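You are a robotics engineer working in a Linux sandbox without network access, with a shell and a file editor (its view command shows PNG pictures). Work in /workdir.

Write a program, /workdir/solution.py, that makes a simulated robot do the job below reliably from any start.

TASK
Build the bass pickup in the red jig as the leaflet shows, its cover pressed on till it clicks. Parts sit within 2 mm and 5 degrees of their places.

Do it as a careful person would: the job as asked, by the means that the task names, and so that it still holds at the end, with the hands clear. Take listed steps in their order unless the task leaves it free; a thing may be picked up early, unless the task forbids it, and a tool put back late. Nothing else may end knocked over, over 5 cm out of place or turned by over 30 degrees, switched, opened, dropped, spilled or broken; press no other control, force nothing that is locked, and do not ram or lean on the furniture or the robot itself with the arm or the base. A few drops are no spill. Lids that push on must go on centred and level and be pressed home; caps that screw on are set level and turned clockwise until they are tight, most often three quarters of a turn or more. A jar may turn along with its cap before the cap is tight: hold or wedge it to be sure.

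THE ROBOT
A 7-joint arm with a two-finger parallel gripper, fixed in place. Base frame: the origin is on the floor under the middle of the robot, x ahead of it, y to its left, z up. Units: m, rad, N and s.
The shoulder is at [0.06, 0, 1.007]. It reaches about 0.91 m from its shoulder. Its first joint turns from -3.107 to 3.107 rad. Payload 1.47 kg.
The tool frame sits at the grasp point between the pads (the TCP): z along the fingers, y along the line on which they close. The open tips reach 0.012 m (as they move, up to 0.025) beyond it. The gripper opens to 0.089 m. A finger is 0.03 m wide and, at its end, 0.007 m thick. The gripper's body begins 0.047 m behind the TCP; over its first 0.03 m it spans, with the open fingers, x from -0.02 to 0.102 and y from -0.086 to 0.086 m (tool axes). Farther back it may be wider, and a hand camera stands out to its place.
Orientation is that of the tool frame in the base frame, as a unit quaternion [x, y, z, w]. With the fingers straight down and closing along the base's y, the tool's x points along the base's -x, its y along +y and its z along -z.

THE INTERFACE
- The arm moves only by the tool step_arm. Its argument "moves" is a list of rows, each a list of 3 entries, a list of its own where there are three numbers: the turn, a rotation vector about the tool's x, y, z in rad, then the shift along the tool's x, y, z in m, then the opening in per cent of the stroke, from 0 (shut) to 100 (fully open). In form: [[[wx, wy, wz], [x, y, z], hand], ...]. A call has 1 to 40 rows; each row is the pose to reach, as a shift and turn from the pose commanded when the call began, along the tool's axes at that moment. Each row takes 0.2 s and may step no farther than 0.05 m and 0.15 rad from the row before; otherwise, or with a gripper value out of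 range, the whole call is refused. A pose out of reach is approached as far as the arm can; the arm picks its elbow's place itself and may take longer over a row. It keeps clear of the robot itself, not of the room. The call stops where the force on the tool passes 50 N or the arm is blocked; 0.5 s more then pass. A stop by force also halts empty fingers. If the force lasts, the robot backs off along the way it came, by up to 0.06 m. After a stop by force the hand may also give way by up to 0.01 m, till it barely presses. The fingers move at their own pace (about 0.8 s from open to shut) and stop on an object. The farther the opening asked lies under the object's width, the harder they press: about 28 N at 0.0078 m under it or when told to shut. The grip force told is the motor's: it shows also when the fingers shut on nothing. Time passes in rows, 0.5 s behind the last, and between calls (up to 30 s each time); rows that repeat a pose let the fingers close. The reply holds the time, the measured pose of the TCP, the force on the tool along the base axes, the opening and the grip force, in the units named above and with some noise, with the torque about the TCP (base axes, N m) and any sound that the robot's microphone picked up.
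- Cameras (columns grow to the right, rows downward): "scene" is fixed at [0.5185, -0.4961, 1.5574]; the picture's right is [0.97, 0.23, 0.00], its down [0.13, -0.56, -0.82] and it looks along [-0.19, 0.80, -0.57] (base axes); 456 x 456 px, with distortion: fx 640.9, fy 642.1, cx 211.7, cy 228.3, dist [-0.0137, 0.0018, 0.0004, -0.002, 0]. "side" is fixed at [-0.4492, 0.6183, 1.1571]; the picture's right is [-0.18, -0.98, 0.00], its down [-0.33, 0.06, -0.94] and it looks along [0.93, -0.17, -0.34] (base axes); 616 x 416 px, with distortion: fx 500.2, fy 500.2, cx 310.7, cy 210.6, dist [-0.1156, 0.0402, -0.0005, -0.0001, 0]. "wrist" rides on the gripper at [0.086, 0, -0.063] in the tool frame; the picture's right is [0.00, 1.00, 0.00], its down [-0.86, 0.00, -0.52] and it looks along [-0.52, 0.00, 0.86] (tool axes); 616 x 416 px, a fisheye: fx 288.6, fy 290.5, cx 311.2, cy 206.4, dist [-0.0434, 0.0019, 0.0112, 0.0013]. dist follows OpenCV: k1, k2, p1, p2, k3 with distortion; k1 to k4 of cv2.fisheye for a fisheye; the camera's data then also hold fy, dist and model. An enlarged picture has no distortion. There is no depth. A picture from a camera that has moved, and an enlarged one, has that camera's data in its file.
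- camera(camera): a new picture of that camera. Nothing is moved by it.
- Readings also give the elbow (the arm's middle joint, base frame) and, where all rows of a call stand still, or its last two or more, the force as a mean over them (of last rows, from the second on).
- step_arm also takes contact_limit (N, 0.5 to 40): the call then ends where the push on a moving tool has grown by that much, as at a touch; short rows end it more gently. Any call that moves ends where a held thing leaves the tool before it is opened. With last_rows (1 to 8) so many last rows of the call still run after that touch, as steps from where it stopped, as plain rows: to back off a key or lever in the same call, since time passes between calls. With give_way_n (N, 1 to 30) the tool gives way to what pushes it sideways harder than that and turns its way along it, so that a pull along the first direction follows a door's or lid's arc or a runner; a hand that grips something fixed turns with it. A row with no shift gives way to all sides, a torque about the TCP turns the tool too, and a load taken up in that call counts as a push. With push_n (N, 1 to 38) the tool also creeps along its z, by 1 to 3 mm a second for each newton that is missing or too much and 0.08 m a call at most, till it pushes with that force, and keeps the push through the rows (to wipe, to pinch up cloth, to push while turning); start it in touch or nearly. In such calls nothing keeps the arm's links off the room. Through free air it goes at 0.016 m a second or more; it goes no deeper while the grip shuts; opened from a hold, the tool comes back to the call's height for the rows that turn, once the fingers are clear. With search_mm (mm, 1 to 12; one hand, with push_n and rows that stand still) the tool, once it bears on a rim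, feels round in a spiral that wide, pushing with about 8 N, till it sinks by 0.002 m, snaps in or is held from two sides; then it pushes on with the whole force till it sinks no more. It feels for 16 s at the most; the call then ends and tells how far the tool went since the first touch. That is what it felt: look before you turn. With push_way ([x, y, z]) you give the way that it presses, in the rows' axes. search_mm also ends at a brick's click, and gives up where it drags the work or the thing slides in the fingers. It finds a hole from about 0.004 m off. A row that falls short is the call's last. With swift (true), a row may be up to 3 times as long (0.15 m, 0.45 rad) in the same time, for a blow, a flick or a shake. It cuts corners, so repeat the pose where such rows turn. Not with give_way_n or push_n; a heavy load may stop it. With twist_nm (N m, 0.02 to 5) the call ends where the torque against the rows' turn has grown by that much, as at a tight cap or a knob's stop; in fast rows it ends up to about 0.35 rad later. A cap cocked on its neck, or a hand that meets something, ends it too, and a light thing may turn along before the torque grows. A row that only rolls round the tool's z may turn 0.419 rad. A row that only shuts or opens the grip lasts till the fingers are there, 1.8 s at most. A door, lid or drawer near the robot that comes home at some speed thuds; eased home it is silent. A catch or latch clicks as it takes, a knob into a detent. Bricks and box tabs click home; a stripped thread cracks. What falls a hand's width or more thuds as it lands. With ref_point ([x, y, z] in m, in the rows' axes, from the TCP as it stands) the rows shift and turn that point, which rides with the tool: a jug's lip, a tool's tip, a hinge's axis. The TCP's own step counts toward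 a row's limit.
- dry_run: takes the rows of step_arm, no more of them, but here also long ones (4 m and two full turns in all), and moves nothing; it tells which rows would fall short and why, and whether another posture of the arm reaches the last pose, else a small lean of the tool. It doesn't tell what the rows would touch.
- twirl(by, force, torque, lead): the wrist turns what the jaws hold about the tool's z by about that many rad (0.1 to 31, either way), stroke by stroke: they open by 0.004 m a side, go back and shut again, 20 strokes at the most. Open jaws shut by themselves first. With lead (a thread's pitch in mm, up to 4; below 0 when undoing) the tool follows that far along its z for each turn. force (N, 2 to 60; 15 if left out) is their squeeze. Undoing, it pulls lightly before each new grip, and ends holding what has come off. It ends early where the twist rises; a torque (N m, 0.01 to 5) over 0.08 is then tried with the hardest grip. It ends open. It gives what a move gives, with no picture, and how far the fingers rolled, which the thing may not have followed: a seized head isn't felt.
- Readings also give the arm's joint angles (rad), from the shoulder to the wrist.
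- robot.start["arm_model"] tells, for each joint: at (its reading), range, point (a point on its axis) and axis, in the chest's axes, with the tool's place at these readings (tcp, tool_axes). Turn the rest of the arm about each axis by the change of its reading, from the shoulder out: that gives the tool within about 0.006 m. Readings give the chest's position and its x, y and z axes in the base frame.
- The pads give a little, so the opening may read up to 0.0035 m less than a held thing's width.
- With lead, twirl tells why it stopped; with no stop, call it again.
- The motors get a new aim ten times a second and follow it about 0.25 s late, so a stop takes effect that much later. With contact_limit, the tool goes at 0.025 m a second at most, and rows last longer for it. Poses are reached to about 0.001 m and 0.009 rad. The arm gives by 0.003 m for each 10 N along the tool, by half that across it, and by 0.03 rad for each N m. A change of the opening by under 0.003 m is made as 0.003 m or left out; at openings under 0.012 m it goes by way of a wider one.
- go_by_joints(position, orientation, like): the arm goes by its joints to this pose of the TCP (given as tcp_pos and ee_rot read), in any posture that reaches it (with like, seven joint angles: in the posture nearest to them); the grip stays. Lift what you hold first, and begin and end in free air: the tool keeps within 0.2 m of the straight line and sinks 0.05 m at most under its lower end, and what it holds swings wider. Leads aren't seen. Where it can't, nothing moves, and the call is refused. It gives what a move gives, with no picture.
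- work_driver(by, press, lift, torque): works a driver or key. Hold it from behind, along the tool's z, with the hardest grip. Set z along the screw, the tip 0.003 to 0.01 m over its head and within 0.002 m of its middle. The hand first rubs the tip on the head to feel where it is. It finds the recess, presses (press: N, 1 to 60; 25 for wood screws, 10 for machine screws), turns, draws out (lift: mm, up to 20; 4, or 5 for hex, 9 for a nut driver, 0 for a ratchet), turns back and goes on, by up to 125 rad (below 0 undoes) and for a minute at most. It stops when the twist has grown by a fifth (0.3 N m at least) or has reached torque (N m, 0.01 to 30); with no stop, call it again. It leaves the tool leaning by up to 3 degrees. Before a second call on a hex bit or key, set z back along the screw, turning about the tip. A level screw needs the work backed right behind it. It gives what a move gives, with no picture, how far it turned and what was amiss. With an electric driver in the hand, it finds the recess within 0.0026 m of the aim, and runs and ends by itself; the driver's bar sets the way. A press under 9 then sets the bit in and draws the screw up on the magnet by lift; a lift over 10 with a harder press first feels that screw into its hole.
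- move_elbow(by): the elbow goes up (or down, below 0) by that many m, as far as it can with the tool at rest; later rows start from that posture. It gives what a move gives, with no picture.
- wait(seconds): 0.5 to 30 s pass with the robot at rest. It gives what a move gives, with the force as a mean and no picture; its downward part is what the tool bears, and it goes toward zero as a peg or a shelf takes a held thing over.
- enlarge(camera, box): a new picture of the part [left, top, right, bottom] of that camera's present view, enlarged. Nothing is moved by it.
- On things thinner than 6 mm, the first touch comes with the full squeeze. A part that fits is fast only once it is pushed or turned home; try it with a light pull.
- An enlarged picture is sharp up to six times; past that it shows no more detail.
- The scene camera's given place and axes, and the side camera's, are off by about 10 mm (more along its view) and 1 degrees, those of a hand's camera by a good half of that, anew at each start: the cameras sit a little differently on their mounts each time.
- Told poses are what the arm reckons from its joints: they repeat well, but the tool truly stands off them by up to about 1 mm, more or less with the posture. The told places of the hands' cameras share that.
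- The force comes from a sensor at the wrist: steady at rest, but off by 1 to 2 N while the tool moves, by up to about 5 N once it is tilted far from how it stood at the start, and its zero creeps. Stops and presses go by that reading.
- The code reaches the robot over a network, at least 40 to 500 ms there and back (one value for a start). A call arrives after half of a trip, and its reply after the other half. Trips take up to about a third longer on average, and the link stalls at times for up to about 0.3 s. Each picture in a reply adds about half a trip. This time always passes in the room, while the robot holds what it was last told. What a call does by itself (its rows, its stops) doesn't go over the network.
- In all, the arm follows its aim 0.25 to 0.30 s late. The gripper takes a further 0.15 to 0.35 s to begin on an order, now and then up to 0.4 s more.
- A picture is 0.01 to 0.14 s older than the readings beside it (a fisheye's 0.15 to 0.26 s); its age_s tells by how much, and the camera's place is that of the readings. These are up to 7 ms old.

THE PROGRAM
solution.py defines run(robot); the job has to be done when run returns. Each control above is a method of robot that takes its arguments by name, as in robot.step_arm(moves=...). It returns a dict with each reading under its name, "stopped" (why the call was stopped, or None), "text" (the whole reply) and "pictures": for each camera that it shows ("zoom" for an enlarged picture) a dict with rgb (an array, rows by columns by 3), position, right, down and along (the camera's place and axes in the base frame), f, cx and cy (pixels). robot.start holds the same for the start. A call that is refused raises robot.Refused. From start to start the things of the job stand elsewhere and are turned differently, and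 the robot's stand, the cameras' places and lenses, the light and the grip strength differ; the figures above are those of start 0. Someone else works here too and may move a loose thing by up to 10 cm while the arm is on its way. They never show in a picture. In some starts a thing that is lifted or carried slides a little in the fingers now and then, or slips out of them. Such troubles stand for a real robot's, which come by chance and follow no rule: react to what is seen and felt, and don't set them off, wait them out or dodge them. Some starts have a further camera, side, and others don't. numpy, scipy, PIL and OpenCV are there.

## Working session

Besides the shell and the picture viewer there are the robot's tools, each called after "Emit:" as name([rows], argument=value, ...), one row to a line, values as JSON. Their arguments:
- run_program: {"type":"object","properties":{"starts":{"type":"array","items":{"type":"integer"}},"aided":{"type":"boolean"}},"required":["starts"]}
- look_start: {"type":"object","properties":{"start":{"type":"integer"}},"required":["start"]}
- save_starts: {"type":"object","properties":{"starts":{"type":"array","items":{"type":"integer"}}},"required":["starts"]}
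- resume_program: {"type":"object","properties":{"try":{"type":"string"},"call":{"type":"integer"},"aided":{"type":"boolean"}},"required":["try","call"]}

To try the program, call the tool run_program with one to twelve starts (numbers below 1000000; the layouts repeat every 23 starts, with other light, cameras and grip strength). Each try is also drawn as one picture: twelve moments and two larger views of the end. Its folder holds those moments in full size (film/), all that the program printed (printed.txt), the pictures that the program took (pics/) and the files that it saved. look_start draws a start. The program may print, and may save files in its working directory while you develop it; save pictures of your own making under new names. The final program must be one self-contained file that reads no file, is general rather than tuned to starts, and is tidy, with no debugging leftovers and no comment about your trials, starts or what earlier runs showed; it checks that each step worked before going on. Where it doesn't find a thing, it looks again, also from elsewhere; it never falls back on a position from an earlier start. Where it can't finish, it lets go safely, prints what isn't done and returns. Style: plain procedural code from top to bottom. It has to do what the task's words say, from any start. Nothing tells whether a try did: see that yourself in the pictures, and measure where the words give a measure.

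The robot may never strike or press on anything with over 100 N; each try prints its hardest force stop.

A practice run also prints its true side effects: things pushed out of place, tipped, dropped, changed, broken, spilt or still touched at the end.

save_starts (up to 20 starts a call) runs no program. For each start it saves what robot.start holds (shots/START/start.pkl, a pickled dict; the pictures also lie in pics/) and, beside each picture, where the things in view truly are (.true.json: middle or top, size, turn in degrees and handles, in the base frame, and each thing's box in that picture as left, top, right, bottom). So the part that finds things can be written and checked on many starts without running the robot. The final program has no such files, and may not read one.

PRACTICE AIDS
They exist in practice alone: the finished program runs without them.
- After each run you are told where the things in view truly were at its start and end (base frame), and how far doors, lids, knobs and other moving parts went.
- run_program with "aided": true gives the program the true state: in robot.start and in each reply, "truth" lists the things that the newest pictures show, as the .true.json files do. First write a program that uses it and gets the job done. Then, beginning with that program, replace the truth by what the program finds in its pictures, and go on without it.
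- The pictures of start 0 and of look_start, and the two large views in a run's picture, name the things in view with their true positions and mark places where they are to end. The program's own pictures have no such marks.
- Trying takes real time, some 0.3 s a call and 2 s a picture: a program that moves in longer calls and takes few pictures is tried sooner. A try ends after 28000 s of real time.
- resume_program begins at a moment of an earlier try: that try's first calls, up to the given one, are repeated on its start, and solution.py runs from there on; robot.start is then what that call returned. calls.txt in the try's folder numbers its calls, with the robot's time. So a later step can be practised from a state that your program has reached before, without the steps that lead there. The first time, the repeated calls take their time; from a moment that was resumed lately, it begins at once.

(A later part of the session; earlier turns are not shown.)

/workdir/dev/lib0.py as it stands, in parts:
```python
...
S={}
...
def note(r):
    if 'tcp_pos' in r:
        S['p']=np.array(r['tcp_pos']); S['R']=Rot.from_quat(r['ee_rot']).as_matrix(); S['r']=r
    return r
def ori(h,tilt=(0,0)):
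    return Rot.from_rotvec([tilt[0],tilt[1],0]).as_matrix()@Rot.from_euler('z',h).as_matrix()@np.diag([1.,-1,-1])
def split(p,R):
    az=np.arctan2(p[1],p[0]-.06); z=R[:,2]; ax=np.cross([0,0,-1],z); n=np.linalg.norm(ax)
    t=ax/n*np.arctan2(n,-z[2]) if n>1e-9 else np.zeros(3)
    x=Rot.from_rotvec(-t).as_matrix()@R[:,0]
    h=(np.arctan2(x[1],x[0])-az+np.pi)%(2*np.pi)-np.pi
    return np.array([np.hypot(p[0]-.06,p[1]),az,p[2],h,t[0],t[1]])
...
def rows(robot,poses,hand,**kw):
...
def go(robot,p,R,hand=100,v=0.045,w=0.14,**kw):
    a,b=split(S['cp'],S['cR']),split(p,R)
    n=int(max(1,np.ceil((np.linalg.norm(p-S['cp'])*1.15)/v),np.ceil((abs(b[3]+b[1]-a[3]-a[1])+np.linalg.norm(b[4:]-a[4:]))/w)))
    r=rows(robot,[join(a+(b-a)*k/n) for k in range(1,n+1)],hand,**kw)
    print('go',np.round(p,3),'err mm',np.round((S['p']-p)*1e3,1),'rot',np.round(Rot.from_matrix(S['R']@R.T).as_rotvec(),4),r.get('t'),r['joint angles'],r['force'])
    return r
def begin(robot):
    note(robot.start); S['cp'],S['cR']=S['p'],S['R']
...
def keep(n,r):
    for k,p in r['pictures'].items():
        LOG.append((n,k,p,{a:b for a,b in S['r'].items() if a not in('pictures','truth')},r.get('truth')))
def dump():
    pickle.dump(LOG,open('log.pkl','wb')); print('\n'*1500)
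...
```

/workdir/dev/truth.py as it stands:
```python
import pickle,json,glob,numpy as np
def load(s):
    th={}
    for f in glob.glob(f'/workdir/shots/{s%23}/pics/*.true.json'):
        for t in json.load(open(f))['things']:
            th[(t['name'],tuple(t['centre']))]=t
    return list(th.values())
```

```bash
cd /workdir
cat > dev/k4.py <<'E'
import pickle,numpy as np,cv2
from scipy.spatial.transform import Rotation as Rot
from scipy.optimize import least_squares
np.set_printoptions(precision=4,suppress=True,linewidth=150)
L=pickle.load(open('runs/006_start3/log.pkl','rb'));L2=pickle.load(open('runs/007_start3/log.pkl','rb'))
a=np.arcsin(0.5168)
NOM=np.array([[0,1,0],[-np.cos(a),0,-np.sin(a)],[-np.sin(a),0,np.cos(a)]]).T
def axes(p): return np.stack([p['right'],p['down'],p['along']],1)
for n,k,p,r,_ in L2:
    R=axes(p)@NOM.T
    print(np.round(r['tcp_pos'],2),((p['position']-R@[.086,0,-.063]-r['tcp_pos'])*1e3).round(2),Rot.from_matrix(R@Rot.from_quat(r['ee_rot']).as_matrix().T).as_rotvec())
obs=[]
for n,k,p,r,_ in L[:12]+L2[:8]:
    im=p['rgb'].astype('f4'); red=(im[...,0]>1.7*im[...,1]).astype('u1')
    red=cv2.morphologyEx(red,cv2.MORPH_OPEN,np.ones((3,3)))
    nn,lab,st,ce=cv2.connectedComponentsWithStats(red);m=(lab==1+st[1:,4].argmax()).astype('u1')
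    cs,_=cv2.findContours(m,cv2.RETR_EXTERNAL,cv2.CHAIN_APPROX_NONE);f=np.zeros_like(m);cv2.fillConvexPoly(f,cv2.convexHull(max(cs,key=len)),1)
    g=(cv2.erode(f,np.ones((9,9)))>0)&(im[...,0]<1.35*im[...,1])&(im[...,1]>60)
    nn,lab,st,ce=cv2.connectedComponentsWithStats(g.astype('u1'));o=np.argsort(-st[1:,4])[:4]+1
    if len(o)<4 or st[o[3],4]<.3*st[o[0],4]: print('skip');continue
    d=np.c_[(ce[o]-[p['cx'],p['cy']])/p['f'],np.ones(4)]@axes(p).T
    W=p['position']+d*((0.763-p['position'][2])/d[:,2])[:,None]
    c=W-W.mean(0);o=o[np.argsort((c[:,0]>0)*2+(c[:,1]>0))]
    obs.append((p,axes(p)@NOM.T,ce[o]))
def res(x):
    out=[]
    for p,R,uv in obs:
        C=R@Rot.from_rotvec(x[3:6]).as_matrix()@NOM
        q=(x[6:].reshape(4,3)-p['position']-R@x[:3])@C
        out.append(q[:,:2]/q[:,2:]*p['f']+[p['cx'],p['cy']]-uv)
    return np.ravel(out)
x0=np.r_[np.zeros(6),np.ravel([[.515+a*.025,.23+b*.052,.763] for a in(-1,1) for b in(-1,1)])]
s=least_squares(res,x0,loss='soft_l1',f_scale=.5);print(s.x[:6],s.x[6:].reshape(4,3),s.fun.std());print(s.fun.reshape(-1,8).round(1)[10:])
E
python3 dev/k4.py
```

```text
[0.51 0.23 0.84] [ 1.77 -1.56  0.86] [-0.0014  0.0004 -0.0012]
[0.55 0.16 0.97] [ 1.48 -1.4   0.81] [-0.0022  0.0006 -0.0014]
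[0.59 0.25 0.91] [ 1.46 -1.47  0.96] [-0.0017  0.0008 -0.0014]
[0.44 0.33 0.92] [ 1.05 -1.19  1.07] [ 0.      0.0003 -0.0008]
[0.52 0.23 0.84] [ 0.92 -1.1   1.07] [ 0.      0.0005 -0.001 ]
[0.48 0.3  0.97] [ 1.18 -1.18  1.1 ] [-0.0002  0.0002 -0.0004]
[0.51 0.23 0.84] [ 1.44 -1.3   1.18] [-0.0018 -0.0003 -0.0014]
[0.52 0.23 0.84] [ 1.08 -1.11  0.9 ] [-0.0005  0.0001 -0.0009]
[ 0.3  -0.05  0.88] [ 1.3  -0.97  1.2 ] [-0.0012  0.0006 -0.0024]
[ 0.6  -0.1   0.88] [ 1.33 -1.28  1.01] [-0.0013  0.0003 -0.0022]
[0.62 0.35 0.88] [ 1.51 -1.03  1.31] [-0.0032  0.001  -0.0011]
[0.59 0.38 0.88] [ 1.19 -1.02  1.  ] [-0.003   0.0008 -0.0015]
[ 0.0008  0.0044 -0.0149 -0.0021 -0.0057  0.0005] [[0.4899 0.1766 0.7631]
 [0.4897 0.2809 0.7631]
 [0.543  0.1767 0.7633]
 [0.5429 0.281  0.763 ]] 0.4227543214444681
[[ 0.2  0.4  0.3  0.2  0.3 -0.1  0.3  0.4]
 [ 0.2 -0.3 -0.  -0.8  0.1  0.2  1.  -0.2]
 [ 0.4  0.4 -0.1 -0.5 -0.  -0.4  0.5 -0.1]
 [-0.1  0.6 -0.5  0.7 -0.3  0.4 -0.2  0.8]
 [ 0.2  0.  -0.1 -0.1 -0.4 -0.2 -0.1  0.1]
 [ 0.4  0.2  0.2  0.   0.1  0.2  0.3  0.1]
 [ 0.6  0.6 -0.6  0.5 -0.5  0.2 -0.2  1. ]
 [ 0.4 -0.5 -0.1 -0.7 -0.4 -0.6  0.1 -0.5]
 [-0.1 -1.2  1.  -0.4  0.3 -0.1 -0.1 -1.2]
 [-1.1 -0.2  0.1  0.4  0.1 -0.1 -0.8 -0.4]]
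```

```bash
cd /workdir; cat > dev/geo.py <<'E'
import pickle,numpy as np,cv2
from scipy.spatial.transform import Rotation as Rot
from scipy.optimize import least_squares
np.set_printoptions(precision=4,suppress=True,linewidth=150)
L=pickle.load(open('runs/006_start3/log.pkl','rb'));L2=pickle.load(open('runs/007_start3/log.pkl','rb'))
a=np.arcsin(0.5168)
NOM=np.array([[0,1,0],[-np.cos(a),0,-np.sin(a)],[-np.sin(a),0,np.cos(a)]]).T
X=np.array([ 0.0008,0.0044,-0.0149,-0.0021,-0.0057,0.0005])
def cam(p,X=X):
    R=np.stack([p['right'],p['down'],p['along']],1)@NOM.T
    return p['position']+R@X[:3]-[.0013,-.00125,.0005],R@Rot.from_rotvec(X[3:]).as_matrix()@NOM
def proj(p,P,X=X):
    o,C=cam(p,X);q=(P-o)@C
    return q[...,:2]/q[...,2:]*p['f']+[p['cx'],p['cy']]
def ortho(p,c,yaw,z,u0,u1,v0,v1,s,grid=.005,gain=1):
    u,v=np.meshgrid(np.arange(u0,u1,s),np.arange(v1,v0,-s))
    uv=proj(p,np.stack([c[0]+u*np.cos(yaw)-v*np.sin(yaw),c[1]+u*np.sin(yaw)+v*np.cos(yaw),z+0*u],-1)).astype('f4')
    im=cv2.remap(p['rgb'],uv[...,0],uv[...,1],cv2.INTER_CUBIC)
    im=np.clip(im*float(gain),0,255).astype('u1')
    for gu in np.arange(np.ceil(u0/grid),u1/grid)*grid:
        cv2.putText(im,'%d'%round(gu*1e3),(int((gu-u0)/s)-8,12),0,.4,(0,255,255))
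        for gv in np.arange(np.ceil(v0/grid),v1/grid)*grid:
            cv2.circle(im,(int(round((gu-u0)/s)),int(round((v1-gv)/s))),1,(0,255,255),-1)
            cv2.putText(im,'%d'%round(gv*1e3),(0,int((v1-gv)/s)+4),0,.4,(0,255,255))
    return im
E
cat > dev/k5.py <<'E'
exec(open('dev/geo.py').read())
g=[ortho(L[i][2],(.435,.41),-np.pi/2,z,.022,.058,-.03,.03,.00009) for i,z in ((12,.7595),(13,.7595),(14,.7595))]
cv2.imwrite('pics/a.png',np.hstack(g)[...,::-1])
E
python3 dev/k5.py
```

```text
(no output)
```

View /workdir/pics/a.png

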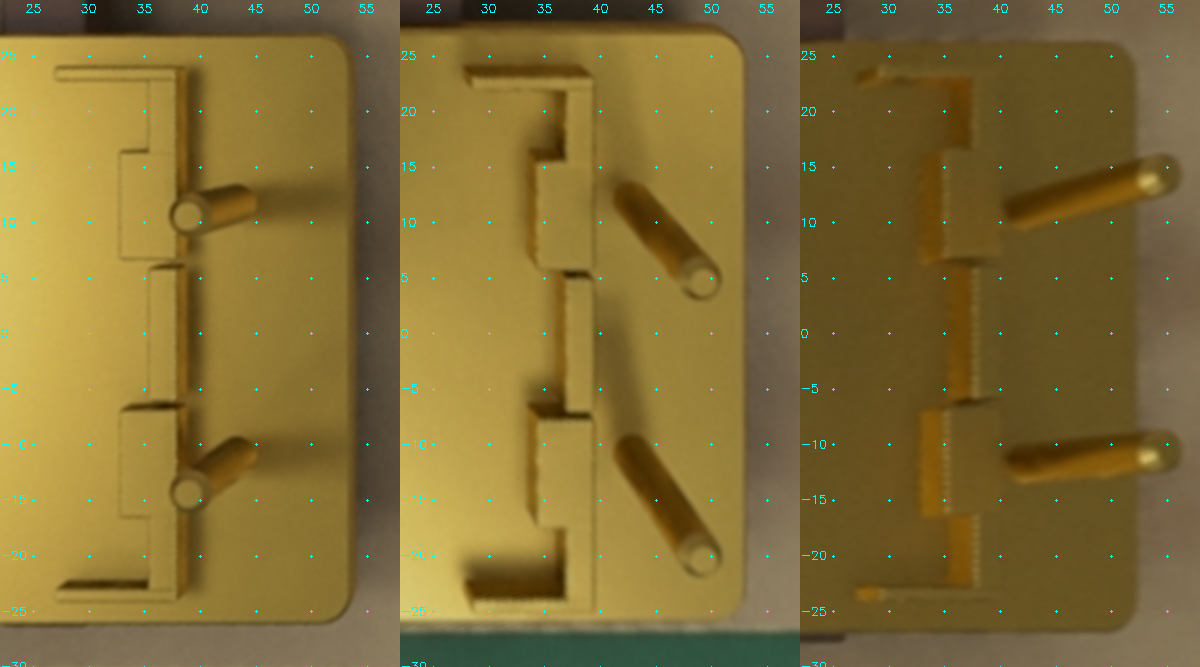

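```bash
cd /workdir; cat > dev/fitgeo.py <<'E'
exec(open('dev/geo.py').read())
from scipy.ndimage import gaussian_filter1d
def ring(hx,hy,r,n=(24,12,5)):
    P=[];N=[]
    for s in(1,-1):
        for t in np.linspace(-.9,.9,n[0]): P.append([t*(hx-r),s*hy]);N.append([0,s])
        for t in np.linspace(-.85,.85,n[1]): P.append([s*hx,t*(hy-r)]);N.append([s,0])
        for s2 in(1,-1):
            for a in (np.arange(n[2])+.5)/max(n[2],1)*np.pi/2:
                P.append([s*(hx-r+r*np.cos(a)),s2*(hy-r+r*np.sin(a))]);N.append([s*np.cos(a),s2*np.sin(a)])
    return np.array(P),np.array(N,float)
def E(cx,cy,hx,hy,r,z,mode,n=(24,12,5),keep=None):
    P,N=ring(hx,hy,r,n)
    if keep is not None: k=keep(N);P,N=P[k],N[k]
    return np.c_[P+[cx,cy],np.full(len(P),z)],np.c_[N,0*N[:,0]],np.full(len(P),{'top':0,'bot':1,'back':2}[mode])
def run(model,x0,idx,pose0,Lg=L,names='',rs=(5,3,2,2),draw=None,gain=1.):
    views=[Lg[i][2] for i in idx];x=np.r_[pose0,x0,np.zeros(2*len(idx))];nx=len(x0)
    def pts(x):
        e=model(*x[4:4+nx]);P,N,M=[np.concatenate(a) for a in zip(*e)]
        R=Rot.from_euler('z',x[3]).as_matrix();return (P@R.T+x[:3])/1e3,N@R.T,M
    for rad in rs:
        P,N,M=pts(x);obs=[]
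        for j,p in enumerate(views):
            o,C=cam(p);f=((o-P)*N).sum(1)/np.linalg.norm(o-P,axis=1);vis=(M==0)|((M==1)&(f>.15))|((M==2)&(f<0))
            uv=proj(p,P)+x[4+nx+2*j:][:2];t=proj(p,P+1e-4*np.cross([0,0,1],N))-proj(p,P);t/=np.linalg.norm(t,axis=1)[:,None];n=t[:,::-1]*[1,-1]
            s=np.arange(-rad-2,rad+2.01,.25);q=(uv[:,None]+n[:,None]*s[:,None]).astype('f4')
            im=p['rgb'].astype('f4');pr=sum(cv2.remap(im,q[...,0]+np.float32(k)*t[:,:1].astype('f4'),q[...,1]+np.float32(k)*t[:,1:].astype('f4'),cv2.INTER_CUBIC) for k in(-1,0,1))/3
            g=np.linalg.norm(gaussian_filter1d(pr,2.5,axis=1,order=1),axis=2)*4;g[:,:8]=0;g[:,-8:]=0
            k=(g*np.exp(-.5*(s/rad/.8)**2)).argmax(1);ok=vis&(g.max(1)>3)&(k>8)&(k<len(s)-9)
            obs.append((ok,uv+n*s[k][:,None],n))
        def res(y):
            P=pts(y)[0]
            return np.concatenate([((proj(p,P)+y[4+nx+2*j:][:2]-q)*n).sum(1)[ok] for j,(p,(ok,q,n)) in enumerate(zip(views,obs))]+[y[4+nx:]*1.0,(y[4:4+nx]-x0)*.2])
        s=least_squares(res,x,loss='cauchy',f_scale=.4);x=s.x
    print('pose',x[:4],dict(zip(names.split(),x[4:4+nx].round(2).tolist())),'med',np.median(abs(s.fun)).round(2),x[4+nx:].round(1))
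    P,N,M=pts(x);out=[]
    for j,(p,(ok,q,n)) in enumerate(zip(views,obs)):
        uv=(proj(p,P)+x[4+nx+2*j:][:2])[ok];lo=np.maximum(uv.min(0)-10,0).astype(int);w=int((uv.max(0)-lo).max()+10);im=np.zeros((w,w,3),'u1');c=p['rgb'][lo[1]:lo[1]+w,lo[0]:lo[0]+w];im[:c.shape[0],:c.shape[1]]=np.clip(c*gain,0,255)
        im=cv2.resize(im,(600,600),interpolation=cv2.INTER_CUBIC)
        for u in (uv-lo+.5)*600/w-.5: cv2.circle(im,(int(u[0]*16),int(u[1]*16)),14,(0,255,255),-1,cv2.LINE_AA,4)
        out.append(im)
    return out
E
cat > dev/k6.py <<'E'
exec(open('dev/fitgeo.py').read())
sg=[(a,b) for a in(-1,1) for b in(-1,1)]
def jig(hx,hy,r,h,ix,iy,w,lx,ly,bh):
    e=[E(0,0,hx,hy,r,0,'back'),E(0,0,hx,hy,r,-12,'bot')]
    for a,b in sg:
        for m,z in(('back',bh),('bot',0)):
            e+=[E(a*(ix+w/2),b*(iy-ly/2),w/2,ly/2,0,z,m,(3,6,0),lambda N:N[:,1]*b<.5),E(a*(ix-lx/2),b*(iy+w/2),lx/2,w/2,0,z,m,(6,3,0),lambda N:N[:,0]*a<.5)]
    return e
o1=run(jig,[75,46,5,12,54.5,27.5,5.5,16,13,3],range(12),[515,230,760,-np.pi/2],names='hx hy r h ix iy w lx ly bh')
def plate(hx,hy,r,t,px,py,pr,ph,wh,ex,my,s0,s1,bx,wo):
    e=[E(0,0,hx,hy,r,0,'back'),E(0,0,hx,hy,r,-t,'bot')]
    for a,b in sg:
        e+=[E(a*px,b*py,pr,pr,pr,ph,'back',(0,0,3)),E(a*px,b*py,pr,pr,pr,0,'bot',(0,0,3))]
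        for m,z in(('top',wh),('bot',0)):
            e+=[E(a*(bx+ex)/2,b*(my+s0)/2,(ex-bx)/2,(s0-my)/2,0,z,m,(4,5,0),lambda N:N[:,0]*a<.5)]
            e+=[E(a*32,b*(s1+wo)/2,3.5,(wo-s1)/2,0,z,m,(6,0,0))]
            e+=[E(a*(ex+1),b*19.8,1,2.5,0,z,m,(0,4,0),lambda N:N[:,0]*a<-.5),E(a*(ex+1),b*3,1,2.5,0,z,m,(0,4,0),lambda N:N[:,0]*a<-.5)]
    return e
o2=run(plate,[54,27,3,2,44,11.6,1.7,15,3,36.4,6.8,16.7,23.2,33.8,24.6],range(12,16),[435,410,757.2,-np.pi/2],names='hx hy r t px py pr ph wh ex my s0 s1 bx wo',rs=(4,3,2,1.5,1.5))
def cover(hx,hy,r,h,p,py,hr):
    return [E(0,0,hx,hy,r,0,'top'),E(0,0,hx,hy,r,-h,'bot')]+[E(k*p,b*py,hr,hr,hr,0,'top',(0,0,4)) for k in(-1.5,-.5,.5,1.5) for b in(-1,1)]
o3=run(cover,[53,26.5,3,22,19,11.5,5.3],range(16,20),[602,410,770,-np.pi/2],names='hx hy r h p py hr')
def coil(hx,hy,h,p,hr,px,pr):
    return [E(0,0,hx,hy,hy,0,'top',(24,0,6)),E(0,0,hx,hy,hy,-h,'bot',(24,0,6))]+[E(k*p,0,hr,hr,hr,0,'top',(0,0,4)) for k in(-1.5,-.5,.5,1.5)]+[E(k*px,0,pr,pr,pr,0,'top',(0,0,3)) for k in(-1,1)]
o4=run(coil,[49,11,13,19,5.1,44,2.1],range(28,32),[535,30,761,np.radians(-115)],names='hx hy h p hr px pr',gain=2.)
def bar(hx,hy,h): return [E(0,0,hx,hy,0,0,'top',(24,6,0)),E(0,0,hx,hy,0,-h,'bot',(24,6,0))]
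o5=run(bar,[36,6.4,6],range(20,24),[513,483,754,np.radians(16)],names='hx hy h',gain=1.5)
o6=run(bar,[36,3,6],range(24,28),[491,410,761,-np.pi/2],names='hx hy h')
def pole(r0,r,c): return [E(0,0,r0,r0,r0,0,'top',(0,0,6)),E(0,0,r,r,r,-c,'back',(0,0,6))]
o7=run(pole,[3.9,4.75,.8],range(32,36),[463,108,770,0],names='r0 r c',rs=(8,5,3,3))
cv2.imwrite('pics/a.png',cv2.resize(np.vstack([np.hstack([o1[1],o2[1],o3[1]]),np.hstack([o4[1],o6[1],o7[1]])]),None,fx=.8,fy=.8,interpolation=cv2.INTER_AREA)[...,::-1])
E
python3 dev/k6.py
```

```text
pose [514.9958 230.1361 761.7896  -1.5695] {'hx': 73.9, 'hy': 44.95, 'r': 4.15, 'h': 12.0, 'ix': 54.88, 'iy': 27.81, 'w': 4.22, 'lx': 16.35, 'ly': 13.36, 'bh': 3.88} med 0.25 [-0.  -0.6 -0.1 -1.   0.7 -1.8 -0.2 -1.6  0.7 -1.3 -0.1 -1.8  1.2 -2.4  0.4 -0.2 -1.7 -1.9  0.9 -3.8 -0.1 -1.2 -0.1 -1.4]
pose [435.0257 410.5018 758.9103  -1.5699] {'hx': 53.39, 'hy': 26.6, 'r': 2.72, 't': 2.62, 'px': 43.16, 'py': 11.42, 'pr': 1.74, 'ph': 13.99, 'wh': 2.8, 'ex': 36.21, 'my': 6.68, 's0': 16.25, 's1': 22.65, 'bx': 33.67, 'wo': 24.72} med 0.24 [ 0.  -2.2  1.5 -0.4 -1.2 -0.2  0.1 -1.6]
pose [602.0386 410.3422 770.0406  -1.5692] {'hx': 52.76, 'hy': 26.36, 'r': 3.0, 'h': 21.38, 'p': 18.92, 'py': 11.45, 'hr': 5.18} med 0.24 [-0.1 -0.4  0.5  1.  -0.9  1.3 -0.4  0.2]
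pose [535.3113  30.1306 761.4293  -2.0146] {'hx': 49.04, 'hy': 10.95, 'h': 12.48, 'p': 19.02, 'hr': 4.81, 'px': 43.49, 'pr': 1.9} med 0.23 [-0.1 -1.  -0.3 -0.1 -0.1  0.4 -0.6 -0.2]
pose [512.9017 483.0817 754.5226   0.2826] {'hx': 35.71, 'hy': 6.16, 'h': 5.44} med 0.1 [-1.  -0.2  0.5 -0.  -0.1 -0.2  0.1  0.7]
pose [490.9082 410.3947 761.5058  -1.5694] {'hx': 35.76, 'hy': 2.7, 'h': 5.6} med 0.22 [ 1.  -2.   0.9 -0.1  0.1  2.  -1.3  0. ]
pose [463.165  108.1728 771.1014   0.2368] {'r0': 3.89, 'r': 4.82, 'c': 1.61} med 0.08 [ 2.8 -0.2 -0.2  0.1  0.4  1.4  1.3 -0. ]
```

View /workdir/pics/a.png

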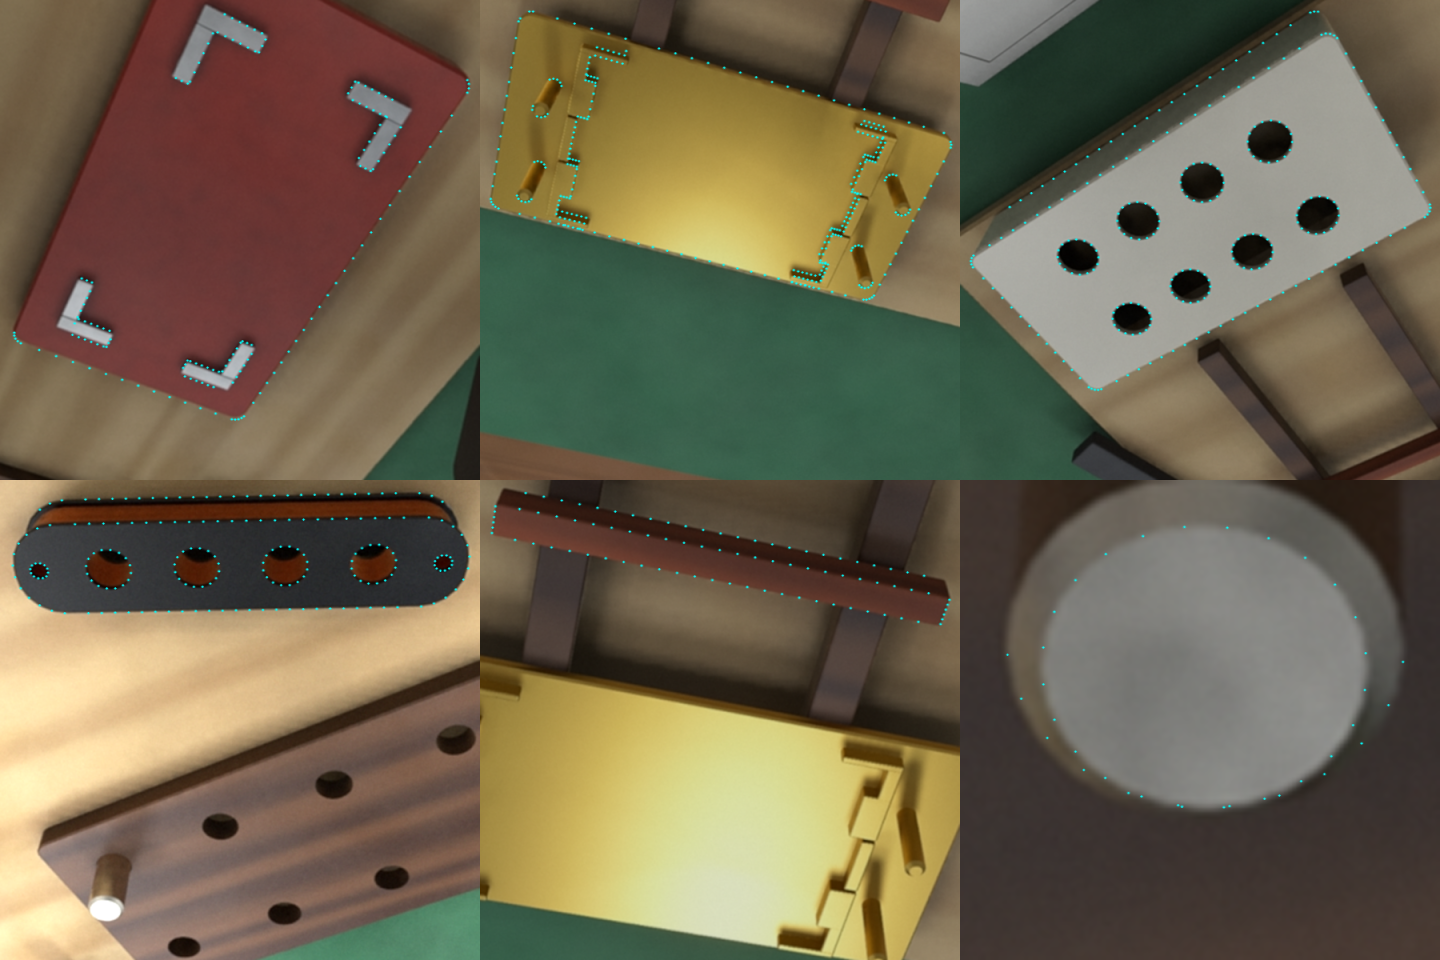

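```bash
cd /workdir; grep -E '^go' runs/007_start3/printed.txt | sed -n '9,24p' | sed 's/  */ /g' | cut -d' ' -f5- | cut -c1-130
```

```text
] err mm [-0.3 1. 0.7] rot [ 0.0042 0.0014 -0.0028] 44.8 [1.131, 0.454, -0.696, 2.054, 0.419, 0.775, -1.391] [-0.2, 0.0, 0.2]
] err mm [0. 0. 0.7] rot [0.0042 0.0014 0. ] 47.9 [1.127, 0.454, -0.696, 2.054, 0.419, 0.775, -1.396] [-0.2, -0.1, 0.5]
] err mm [-0.3 0.1 0.7] rot [0.0014 0.0014 0. ] 49.9 [1.127, 0.454, -0.696, 2.054, 0.417, 0.775, -1.396] [-0.2, -0.1, 0.4]
] err mm [-0.6 0.1 0.7] rot [0.0014 0.0014 0. ] 51.9 [1.127, 0.454, -0.696, 2.054, 0.417, 0.775, -1.396] [-0.2, -0.1, 0.3]
] err mm [0.2 1. 0.6] rot [0.0014 0.0014 0. ] 53.9 [1.126, 0.457, -0.695, 2.049, 0.419, 0.777, -1.396] [-0.5, -0.1, 0.1]
] err mm [0.1 1.2 0.5] rot [0.0014 0.0014 0. ] 55.9 [1.126, 0.457, -0.695, 2.049, 0.419, 0.777, -1.396] [-0.3, 0.0, 0.2]
] err mm [ 0.1 -0.1 0.2] rot [0.0014 0.0014 0. ] 57.9 [1.124, 0.454, -0.696, 2.053, 0.419, 0.777, -1.398] [-0.1, 0.1, 0.0]
] err mm [0.1 0.4 0.3] rot [0.0014 0.0014 0. ] 59.8 [1.124, 0.454, -0.696, 2.053, 0.419, 0.777, -1.398] [-0.2, 0.2, -0.1]
] err mm [0.1 0.7 0.3] rot [0.0014 0.0014 0. ] 61.8 [1.124, 0.454, -0.696, 2.053, 0.419, 0.777, -1.398] [-0.2, 0.1, -0.1]
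] err mm [0.1 0.7 0.3] rot [ 0.0014 0.0014 -0.003 ] 63.8 [1.124, 0.454, -0.696, 2.053, 0.419, 0.777, -1.398] [-0.2, 0.3, 0.1]
] err mm [0.1 0.7 0.3] rot [ 0.0014 0.0014 -0.006 ] 65.8 [1.124, 0.454, -0.696, 2.053, 0.419, 0.777, -1.398] [-0.1, 0.1, 0.0]
] err mm [0.1 0.7 0.3] rot [ 0.0014 0.0014 -0.0005] 67.8 [1.122, 0.454, -0.693, 2.053, 0.417, 0.775, -1.405] [0.0, 0.4, 0.3]
] err mm [0.1 0.7 0.3] rot [-0.0016 0.0014 -0.0005] 69.8 [1.122, 0.454, -0.693, 2.053, 0.417, 0.775, -1.405] [0.0, 0.2, 0.3]
] err mm [0.1 0.7 0.3] rot [-0.0046 0.0014 -0.0005] 71.9 [1.122, 0.454, -0.693, 2.053, 0.417, 0.775, -1.405] [0.0, 0.3, 0.3]
] err mm [-0.2 0.5 0. ] rot [-0.0005 -0.0028 -0.0005] 73.9 [1.122, 0.449, -0.693, 2.061, 0.421, 0.763, -1.41] [-0.2, 0.3, 0.2]
] err mm [0.6 0. 0.1] rot [0.0014 0.0014 0. ] 75.9 [1.112, 0.473, -0.677, 2.058, 0.435, 0.754, -1.407] [0.1, 0.1, 0.1]
```

```bash
cd /workdir; cat dev/lib0.py | sed "s/^    print('go'.*//" > solution.py; cat >> solution.py <<'E'
def run(robot):
    begin(robot)
    d=np.radians
    def err(tag,p,R):
        print(tag,np.round((S['p']-p)*1e3,1),np.round(Rot.from_matrix(S['R']@R.T).as_rotvec()*1e3,0),S['r']['joint angles'],S['r']['t'])
    p,R=np.array([.515,.23,.82]),ori(d(88.3))
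    r=note(robot.go_by_joints(position=(p+[0,0,.08]).tolist(),orientation=Rot.from_matrix(R).as_quat().tolist(),like=[.47,.4,0,1.9,0,.8,-1.1]))
    S['cp'],S['cR']=p+[0,0,.08],R
    err('gbj',p+[0,0,.08],R); print(r['text'])
    go(robot,p,R,hand=10);err('go',p,R)
    up=np.array([0,0,.001])
    for k in range(4):
        rows(robot,[(p+up*j,R) for j in (5,10,10,8,6,4,2,0,0,0)],10);err('rep',p,R)
    for k in range(8):
        q=p+[0,.00015*k,0]
        rows(robot,[(q+up*j,R) for j in (5,10,10,8,6,4,2,0,0,0)],10);err('dy',q,R)
    for k in range(8):
        q=p+[.00015*k,0,0]
        rows(robot,[(q+up*j,R) for j in (5,10,10,8,6,4,2,0,0,0)],10);err('dx',q,R)
    for k in range(8):
        q=p+[.00015*k,0,0]
        rows(robot,[(q+up*j,R) for j in (3,0,0)],10);err('hop',q,R)
    for k in range(10):
        q=p-up*1.5*k
        rows(robot,[(q,R),(q,R)],10);err('dn',q,R)
    for k in range(6):
        q=p+[.00015*k,0,0]
        rows(robot,[(q+up*j,R) for j in (10,10)],10)
        rows(robot,[(q+up*j,R) for j in (8,6,4,2,0,0)],10,contact_limit=3);err('cl',q,R)
    for k in range(6):
        q=p+[.00015*k,0,0]
        r=note(robot.go_by_joints(position=q.tolist(),orientation=Rot.from_matrix(R).as_quat().tolist()));err('gbj',q,R)
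    r=note(robot.go_by_joints(position=[.3,0,.9],orientation=Rot.from_matrix(ori(d(-90))).as_quat().tolist(),like=[0,-.5,0,2.8,0,.8,1.57]));err('far',np.array([.3,0,.9]),ori(d(-90)))
    dump()
E
```

```text
(no output)
```

Emit:
run_program(starts=[3])

```text
start 3: the program ran to its end; ended at 104 s after 59 calls; force stops 0; side effects: none; picture: runs/008_start3/film.png
truly, at the start (base frame, m): brass baseplate middle [0.435, 0.41, 0.763], turned -90.0 degrees; bar magnet middle [0.513, 0.483, 0.751], turned 16.0 degrees; wooden spacer middle [0.491, 0.41, 0.758], turned -90.0 degrees; wound coil middle [0.535, 0.03, 0.754], turned -115.0 degrees; wooden spacer middle [0.612, 0.282, 0.751], turned 114.0 degrees; wound coil middle [0.356, -0.063, 0.746], turned -10.0 degrees; steel pole piece middle [0.622, 0.169, 0.759], turned -153.0 degrees; steel pole piece middle [0.463, 0.108, 0.759], turned 75.0 degrees; steel pole piece middle [0.549, -0.089, 0.751], turned 177.0 degrees; steel pole piece middle [0.618, -0.005, 0.759], turned 42.0 degrees; steel pole piece middle [0.42, 0.152, 0.759], turned -159.0 degrees; steel pole piece middle [0.557, 0.118, 0.759], turned -70.0 degrees; steel pole piece middle [0.43, -0.065, 0.751], turned -155.0 degrees; steel pole piece middle [0.316, 0.028, 0.751], turned -176.0 degrees; white pickup cover middle [0.602, 0.41, 0.759], turned -90.0 degrees; red pickup jig middle [0.515, 0.23, 0.755], turned -90.0 degrees
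truly, at the end (base frame, m): brass baseplate middle [0.435, 0.41, 0.763], turned -90.0 degrees; bar magnet middle [0.513, 0.483, 0.751], turned 16.0 degrees; wooden spacer middle [0.491, 0.41, 0.758], turned -90.0 degrees; wound coil middle [0.535, 0.03, 0.754], turned -115.0 degrees; wooden spacer middle [0.612, 0.282, 0.751], turned 114.0 degrees; wound coil middle [0.356, -0.063, 0.746], turned -10.0 degrees; steel pole piece middle [0.622, 0.169, 0.759], turned -153.0 degrees; steel pole piece middle [0.463, 0.108, 0.759], turned 75.0 degrees; steel pole piece middle [0.549, -0.089, 0.751], turned 177.0 degrees; steel pole piece middle [0.618, -0.005, 0.759], turned 42.0 degrees; steel pole piece middle [0.42, 0.152, 0.759], turned -159.0 degrees; steel pole piece middle [0.557, 0.118, 0.759], turned -70.0 degrees; steel pole piece middle [0.43, -0.065, 0.751], turned -155.0 degrees; steel pole piece middle [0.316, 0.028, 0.751], turned -176.0 degrees; white pickup cover middle [0.602, 0.41, 0.759], turned -90.0 degrees; pickup kit board middle [0.515, 0.23, 0.747], turned -90.0 degrees
cl [-0.7  0.  -0.1] [ 4. -1.  1.] [0.319, 0.333, 0.155, 2.072, -0.072, 0.738, -1.025] 85.9
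cl [-0.6  0.3  0.5] [ 4. -1.  1.] [0.318, 0.333, 0.157, 2.07, -0.073, 0.74, -1.025] 88.8
cl [-0.6 -0.6  0.3] [ 4. -1.  1.] [0.36, 0.332, 0.112, 2.07, -0.051, 0.738, -1.04] 91.8
cl [-1.  -0.4 -0.1] [ 4. -1.  1.] [0.358, 0.332, 0.113, 2.072, -0.052, 0.738, -1.038] 94.7
gbj [-0.2 -0.3  0.1] [ 4. -1.  1.] [0.358, 0.332, 0.113, 2.072, -0.052, 0.738, -1.038] 95.5
gbj [-0.3 -0.4  0. ] [ 4. -1.  1.] [0.358, 0.332, 0.113, 2.072, -0.052, 0.738, -1.038] 96.4
gbj [-0.5 -0.3  0. ] [ 4. -1.  1.] [0.358, 0.332, 0.113, 2.072, -0.052, 0.738, -1.038] 97.3
gbj [-0.7 -0.1 -0.1] [ 4. -1.  1.] [0.316, 0.335, 0.157, 2.07, -0.073, 0.74, -1.023] 98.1
gbj [-0.7 -0.3  0. ] [ 4. -1.  1.] [0.316, 0.335, 0.157, 2.07, -0.073, 0.74, -1.025] 99.0
gbj [-0.2  0.5  0. ] [ 4. -1.  1.] [0.316, 0.337, 0.157, 2.066, -0.073, 0.74, -1.023] 99.8
far [ 0.2 -0.2  0.1] [-1. -1. -0.] [-0.017, -0.794, 0.019, 2.885, 0.014, 1.047, 1.559] 103.5
```

```bash
cd /workdir; grep -v '^$' runs/008_start3/printed.txt | sed 's/  */ /g' | cut -c1-130
```

```text
gbj [-0.3 0. -0.5] [-1. -1. 1.] [0.353, 0.204, 0.124, 1.991, -0.035, 0.948, -1.049] 2.4
t: 2.4
tcp_pos: [0.5147, 0.23, 0.8995]
ee_rot: [0.717, 0.697, 0.0, 0.001]
force: [-0.2, -0.1, 0.3]
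moment: [0.0, -0.03, 0.01]
finger_gap: 0.0888
finger_force: 0.1
joint angles: [0.353, 0.204, 0.124, 1.991, -0.035, 0.948, -1.049]
elbow: [0.1611, 0.044, 1.2828]
chest position: [0.0, -0.0001, 1.007]
chest axes: [[1.0, 0.0, 0.0], [0.0, 1.0, 0.0], [0.0, 0.0, 1.0]]
go [-0.3 0. 0.1] [ 4. -1. 1.] [0.353, 0.333, 0.12, 2.07, -0.056, 0.738, -1.037] 3.7
rep [-0.3 0.2 -0.1] [ 4. -1. 1.] [0.351, 0.333, 0.122, 2.072, -0.056, 0.738, -1.035] 6.3
rep [-0.4 0.3 0.3] [ 4. -1. 1.] [0.349, 0.332, 0.124, 2.072, -0.056, 0.738, -1.035] 9.0
rep [-0.4 0.3 0. ] [ 4. -1. 1.] [0.347, 0.333, 0.124, 2.072, -0.058, 0.738, -1.035] 11.6
rep [-0.1 0.4 0.2] [ 4. -1. 1.] [0.347, 0.333, 0.126, 2.07, -0.058, 0.738, -1.035] 14.3
dy [-0.6 -0.1 0.3] [ 4. -1. 1.] [0.346, 0.332, 0.127, 2.072, -0.058, 0.738, -1.035] 16.9
dy [ 0.1 0.1 -0.4] [ 4. -1. 1.] [0.344, 0.335, 0.129, 2.07, -0.059, 0.738, -1.033] 19.6
dy [-0.1 -0.5 0.4] [ 4. -1. 1.] [0.342, 0.332, 0.129, 2.07, -0.059, 0.738, -1.033] 22.2
dy [ 0.1 -0.3 0.2] [ 4. -1. 1.] [0.342, 0.333, 0.131, 2.07, -0.061, 0.738, -1.033] 24.9
dy [-0.4 -0.6 0. ] [ 4. -1. 1.] [0.34, 0.332, 0.133, 2.072, -0.061, 0.737, -1.031] 27.5
dy [ 0. -0.6 -0.2] [ 4. -1. 1.] [0.339, 0.335, 0.134, 2.07, -0.063, 0.738, -1.031] 30.2
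dy [-0.2 0.2 -0.4] [ 4. -1. 1.] [0.339, 0.335, 0.136, 2.07, -0.063, 0.738, -1.03] 32.8
dy [-0.1 0. 0. ] [ 4. -1. 1.] [0.337, 0.333, 0.136, 2.068, -0.063, 0.738, -1.03] 35.5
dx [ 0.5 -0.6 0.3] [ 4. -1. 1.] [0.333, 0.333, 0.138, 2.07, -0.063, 0.738, -1.031] 38.1
dx [ 0.3 -0.7 0.2] [ 4. -1. 1.] [0.333, 0.333, 0.138, 2.07, -0.065, 0.738, -1.031] 40.8
dx [ 0.3 -0.6 0.4] [ 4. -1. 1.] [0.332, 0.333, 0.14, 2.068, -0.065, 0.74, -1.031] 43.5
dx [ 0. -0.6 0.4] [ 4. -1. 1.] [0.33, 0.333, 0.141, 2.07, -0.066, 0.738, -1.03] 46.1
dx [-0. -0.4 -0.1] [ 4. -1. 1.] [0.33, 0.335, 0.143, 2.068, -0.066, 0.738, -1.03] 48.8
dx [-0.3 -0.4 0.3] [ 4. -1. 1.] [0.328, 0.335, 0.145, 2.068, -0.066, 0.738, -1.028] 51.4
dx [-0.5 -0.4 0.3] [ 4. -1. 1.] [0.326, 0.335, 0.145, 2.07, -0.068, 0.738, -1.028] 54.1
dx [-0.7 -0.5 -0.1] [ 4. -1. 1.] [0.326, 0.335, 0.147, 2.07, -0.068, 0.738, -1.028] 56.7
hop [-0.1 -0.4 0.2] [ 4. -1. 1.] [0.325, 0.333, 0.147, 2.072, -0.068, 0.738, -1.028] 58.0
hop [-0.1 -0.4 0.3] [ 4. -1. 1.] [0.325, 0.333, 0.147, 2.072, -0.068, 0.738, -1.028] 59.2
hop [-0.5 -0.5 -0.2] [ 4. -1. 1.] [0.325, 0.333, 0.148, 2.072, -0.068, 0.738, -1.028] 60.5
hop [-0.4 -0.4 0.2] [ 4. -1. 1.] [0.325, 0.333, 0.148, 2.072, -0.068, 0.738, -1.028] 61.7
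hop [-0.5 -0.3 0.1] [ 4. -1. 1.] [0.325, 0.333, 0.148, 2.07, -0.068, 0.738, -1.028] 63.0
hop [-0.8 -0.3 0.2] [ 4. -1. 1.] [0.325, 0.333, 0.148, 2.072, -0.068, 0.738, -1.028] 64.2
hop [-0.7 -0.2 0.2] [ 4. -1. 1.] [0.325, 0.333, 0.148, 2.07, -0.07, 0.738, -1.026] 65.5
hop [-0.7 -0.2 -0.3] [ 4. -1. 1.] [0.325, 0.335, 0.148, 2.07, -0.07, 0.738, -1.026] 66.7
dn [-0.2 -0.8 -0.1] [ 4. -1. 1.] [0.323, 0.332, 0.148, 2.073, -0.07, 0.737, -1.028] 67.8
dn [-1.1 0. 0.1] [ 4. -1. 1.] [0.325, 0.333, 0.15, 2.075, -0.07, 0.735, -1.025] 68.8
dn [-1.1 0.1 -0.3] [ 4. -1. 1.] [0.325, 0.339, 0.148, 2.075, -0.072, 0.73, -1.025] 69.9
dn [-1.1 0.2 0.3] [ 4. -1. 1.] [0.325, 0.34, 0.148, 2.077, -0.072, 0.726, -1.025] 70.9
dn [-0.8 0.1 -0.4] [ 4. -1. 1.] [0.325, 0.346, 0.148, 2.077, -0.073, 0.721, -1.023] 72.0
dn [-0.8 0.2 0. ] [ 4. -1. 1.] [0.325, 0.347, 0.148, 2.077, -0.073, 0.719, -1.023] 73.0
dn [-0.9 0.3 -0.4] [ 4. -1. 1.] [0.326, 0.351, 0.148, 2.077, -0.073, 0.714, -1.023] 74.1
dn [-0.9 0.1 0.1] [ 4. -1. 1.] [0.326, 0.353, 0.148, 2.079, -0.075, 0.712, -1.021] 75.1
dn [-0.8 0.3 0.6] [ 4. -1. 1.] [0.326, 0.354, 0.147, 2.079, -0.075, 0.709, -1.021] 76.2
dn [-0.7 0.3 -0.3] [ 4. -1. 1.] [0.326, 0.36, 0.147, 2.079, -0.077, 0.703, -1.021] 77.2
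cl [-0.7 -0.4 0.4] [ 4. -1. 1.] [0.321, 0.332, 0.152, 2.073, -0.07, 0.738, -1.026] 80.1
cl [-0.7 0. 0.1] [ 4. -1. 1.] [0.319, 0.333, 0.154, 2.072, -0.072, 0.738, -1.025] 83.0
cl [-0.7 0. -0.1] [ 4. -1. 1.] [0.319, 0.333, 0.155, 2.072, -0.072, 0.738, -1.025] 85.9
cl [-0.6 0.3 0.5] [ 4. -1. 1.] [0.318, 0.333, 0.157, 2.07, -0.073, 0.74, -1.025] 88.8
cl [-0.6 -0.6 0.3] [ 4. -1. 1.] [0.36, 0.332, 0.112, 2.07, -0.051, 0.738, -1.04] 91.8
cl [-1. -0.4 -0.1] [ 4. -1. 1.] [0.358, 0.332, 0.113, 2.072, -0.052, 0.738, -1.038] 94.7
gbj [-0.2 -0.3 0.1] [ 4. -1. 1.] [0.358, 0.332, 0.113, 2.072, -0.052, 0.738, -1.038] 95.5
gbj [-0.3 -0.4 0. ] [ 4. -1. 1.] [0.358, 0.332, 0.113, 2.072, -0.052, 0.738, -1.038] 96.4
gbj [-0.5 -0.3 0. ] [ 4. -1. 1.] [0.358, 0.332, 0.113, 2.072, -0.052, 0.738, -1.038] 97.3
gbj [-0.7 -0.1 -0.1] [ 4. -1. 1.] [0.316, 0.335, 0.157, 2.07, -0.073, 0.74, -1.023] 98.1
gbj [-0.7 -0.3 0. ] [ 4. -1. 1.] [0.316, 0.335, 0.157, 2.07, -0.073, 0.74, -1.025] 99.0
gbj [-0.2 0.5 0. ] [ 4. -1. 1.] [0.316, 0.337, 0.157, 2.066, -0.073, 0.74, -1.023] 99.8
far [ 0.2 -0.2 0.1] [-1. -1. -0.] [-0.017, -0.794, 0.019, 2.885, 0.014, 1.047, 1.559] 103.5
```

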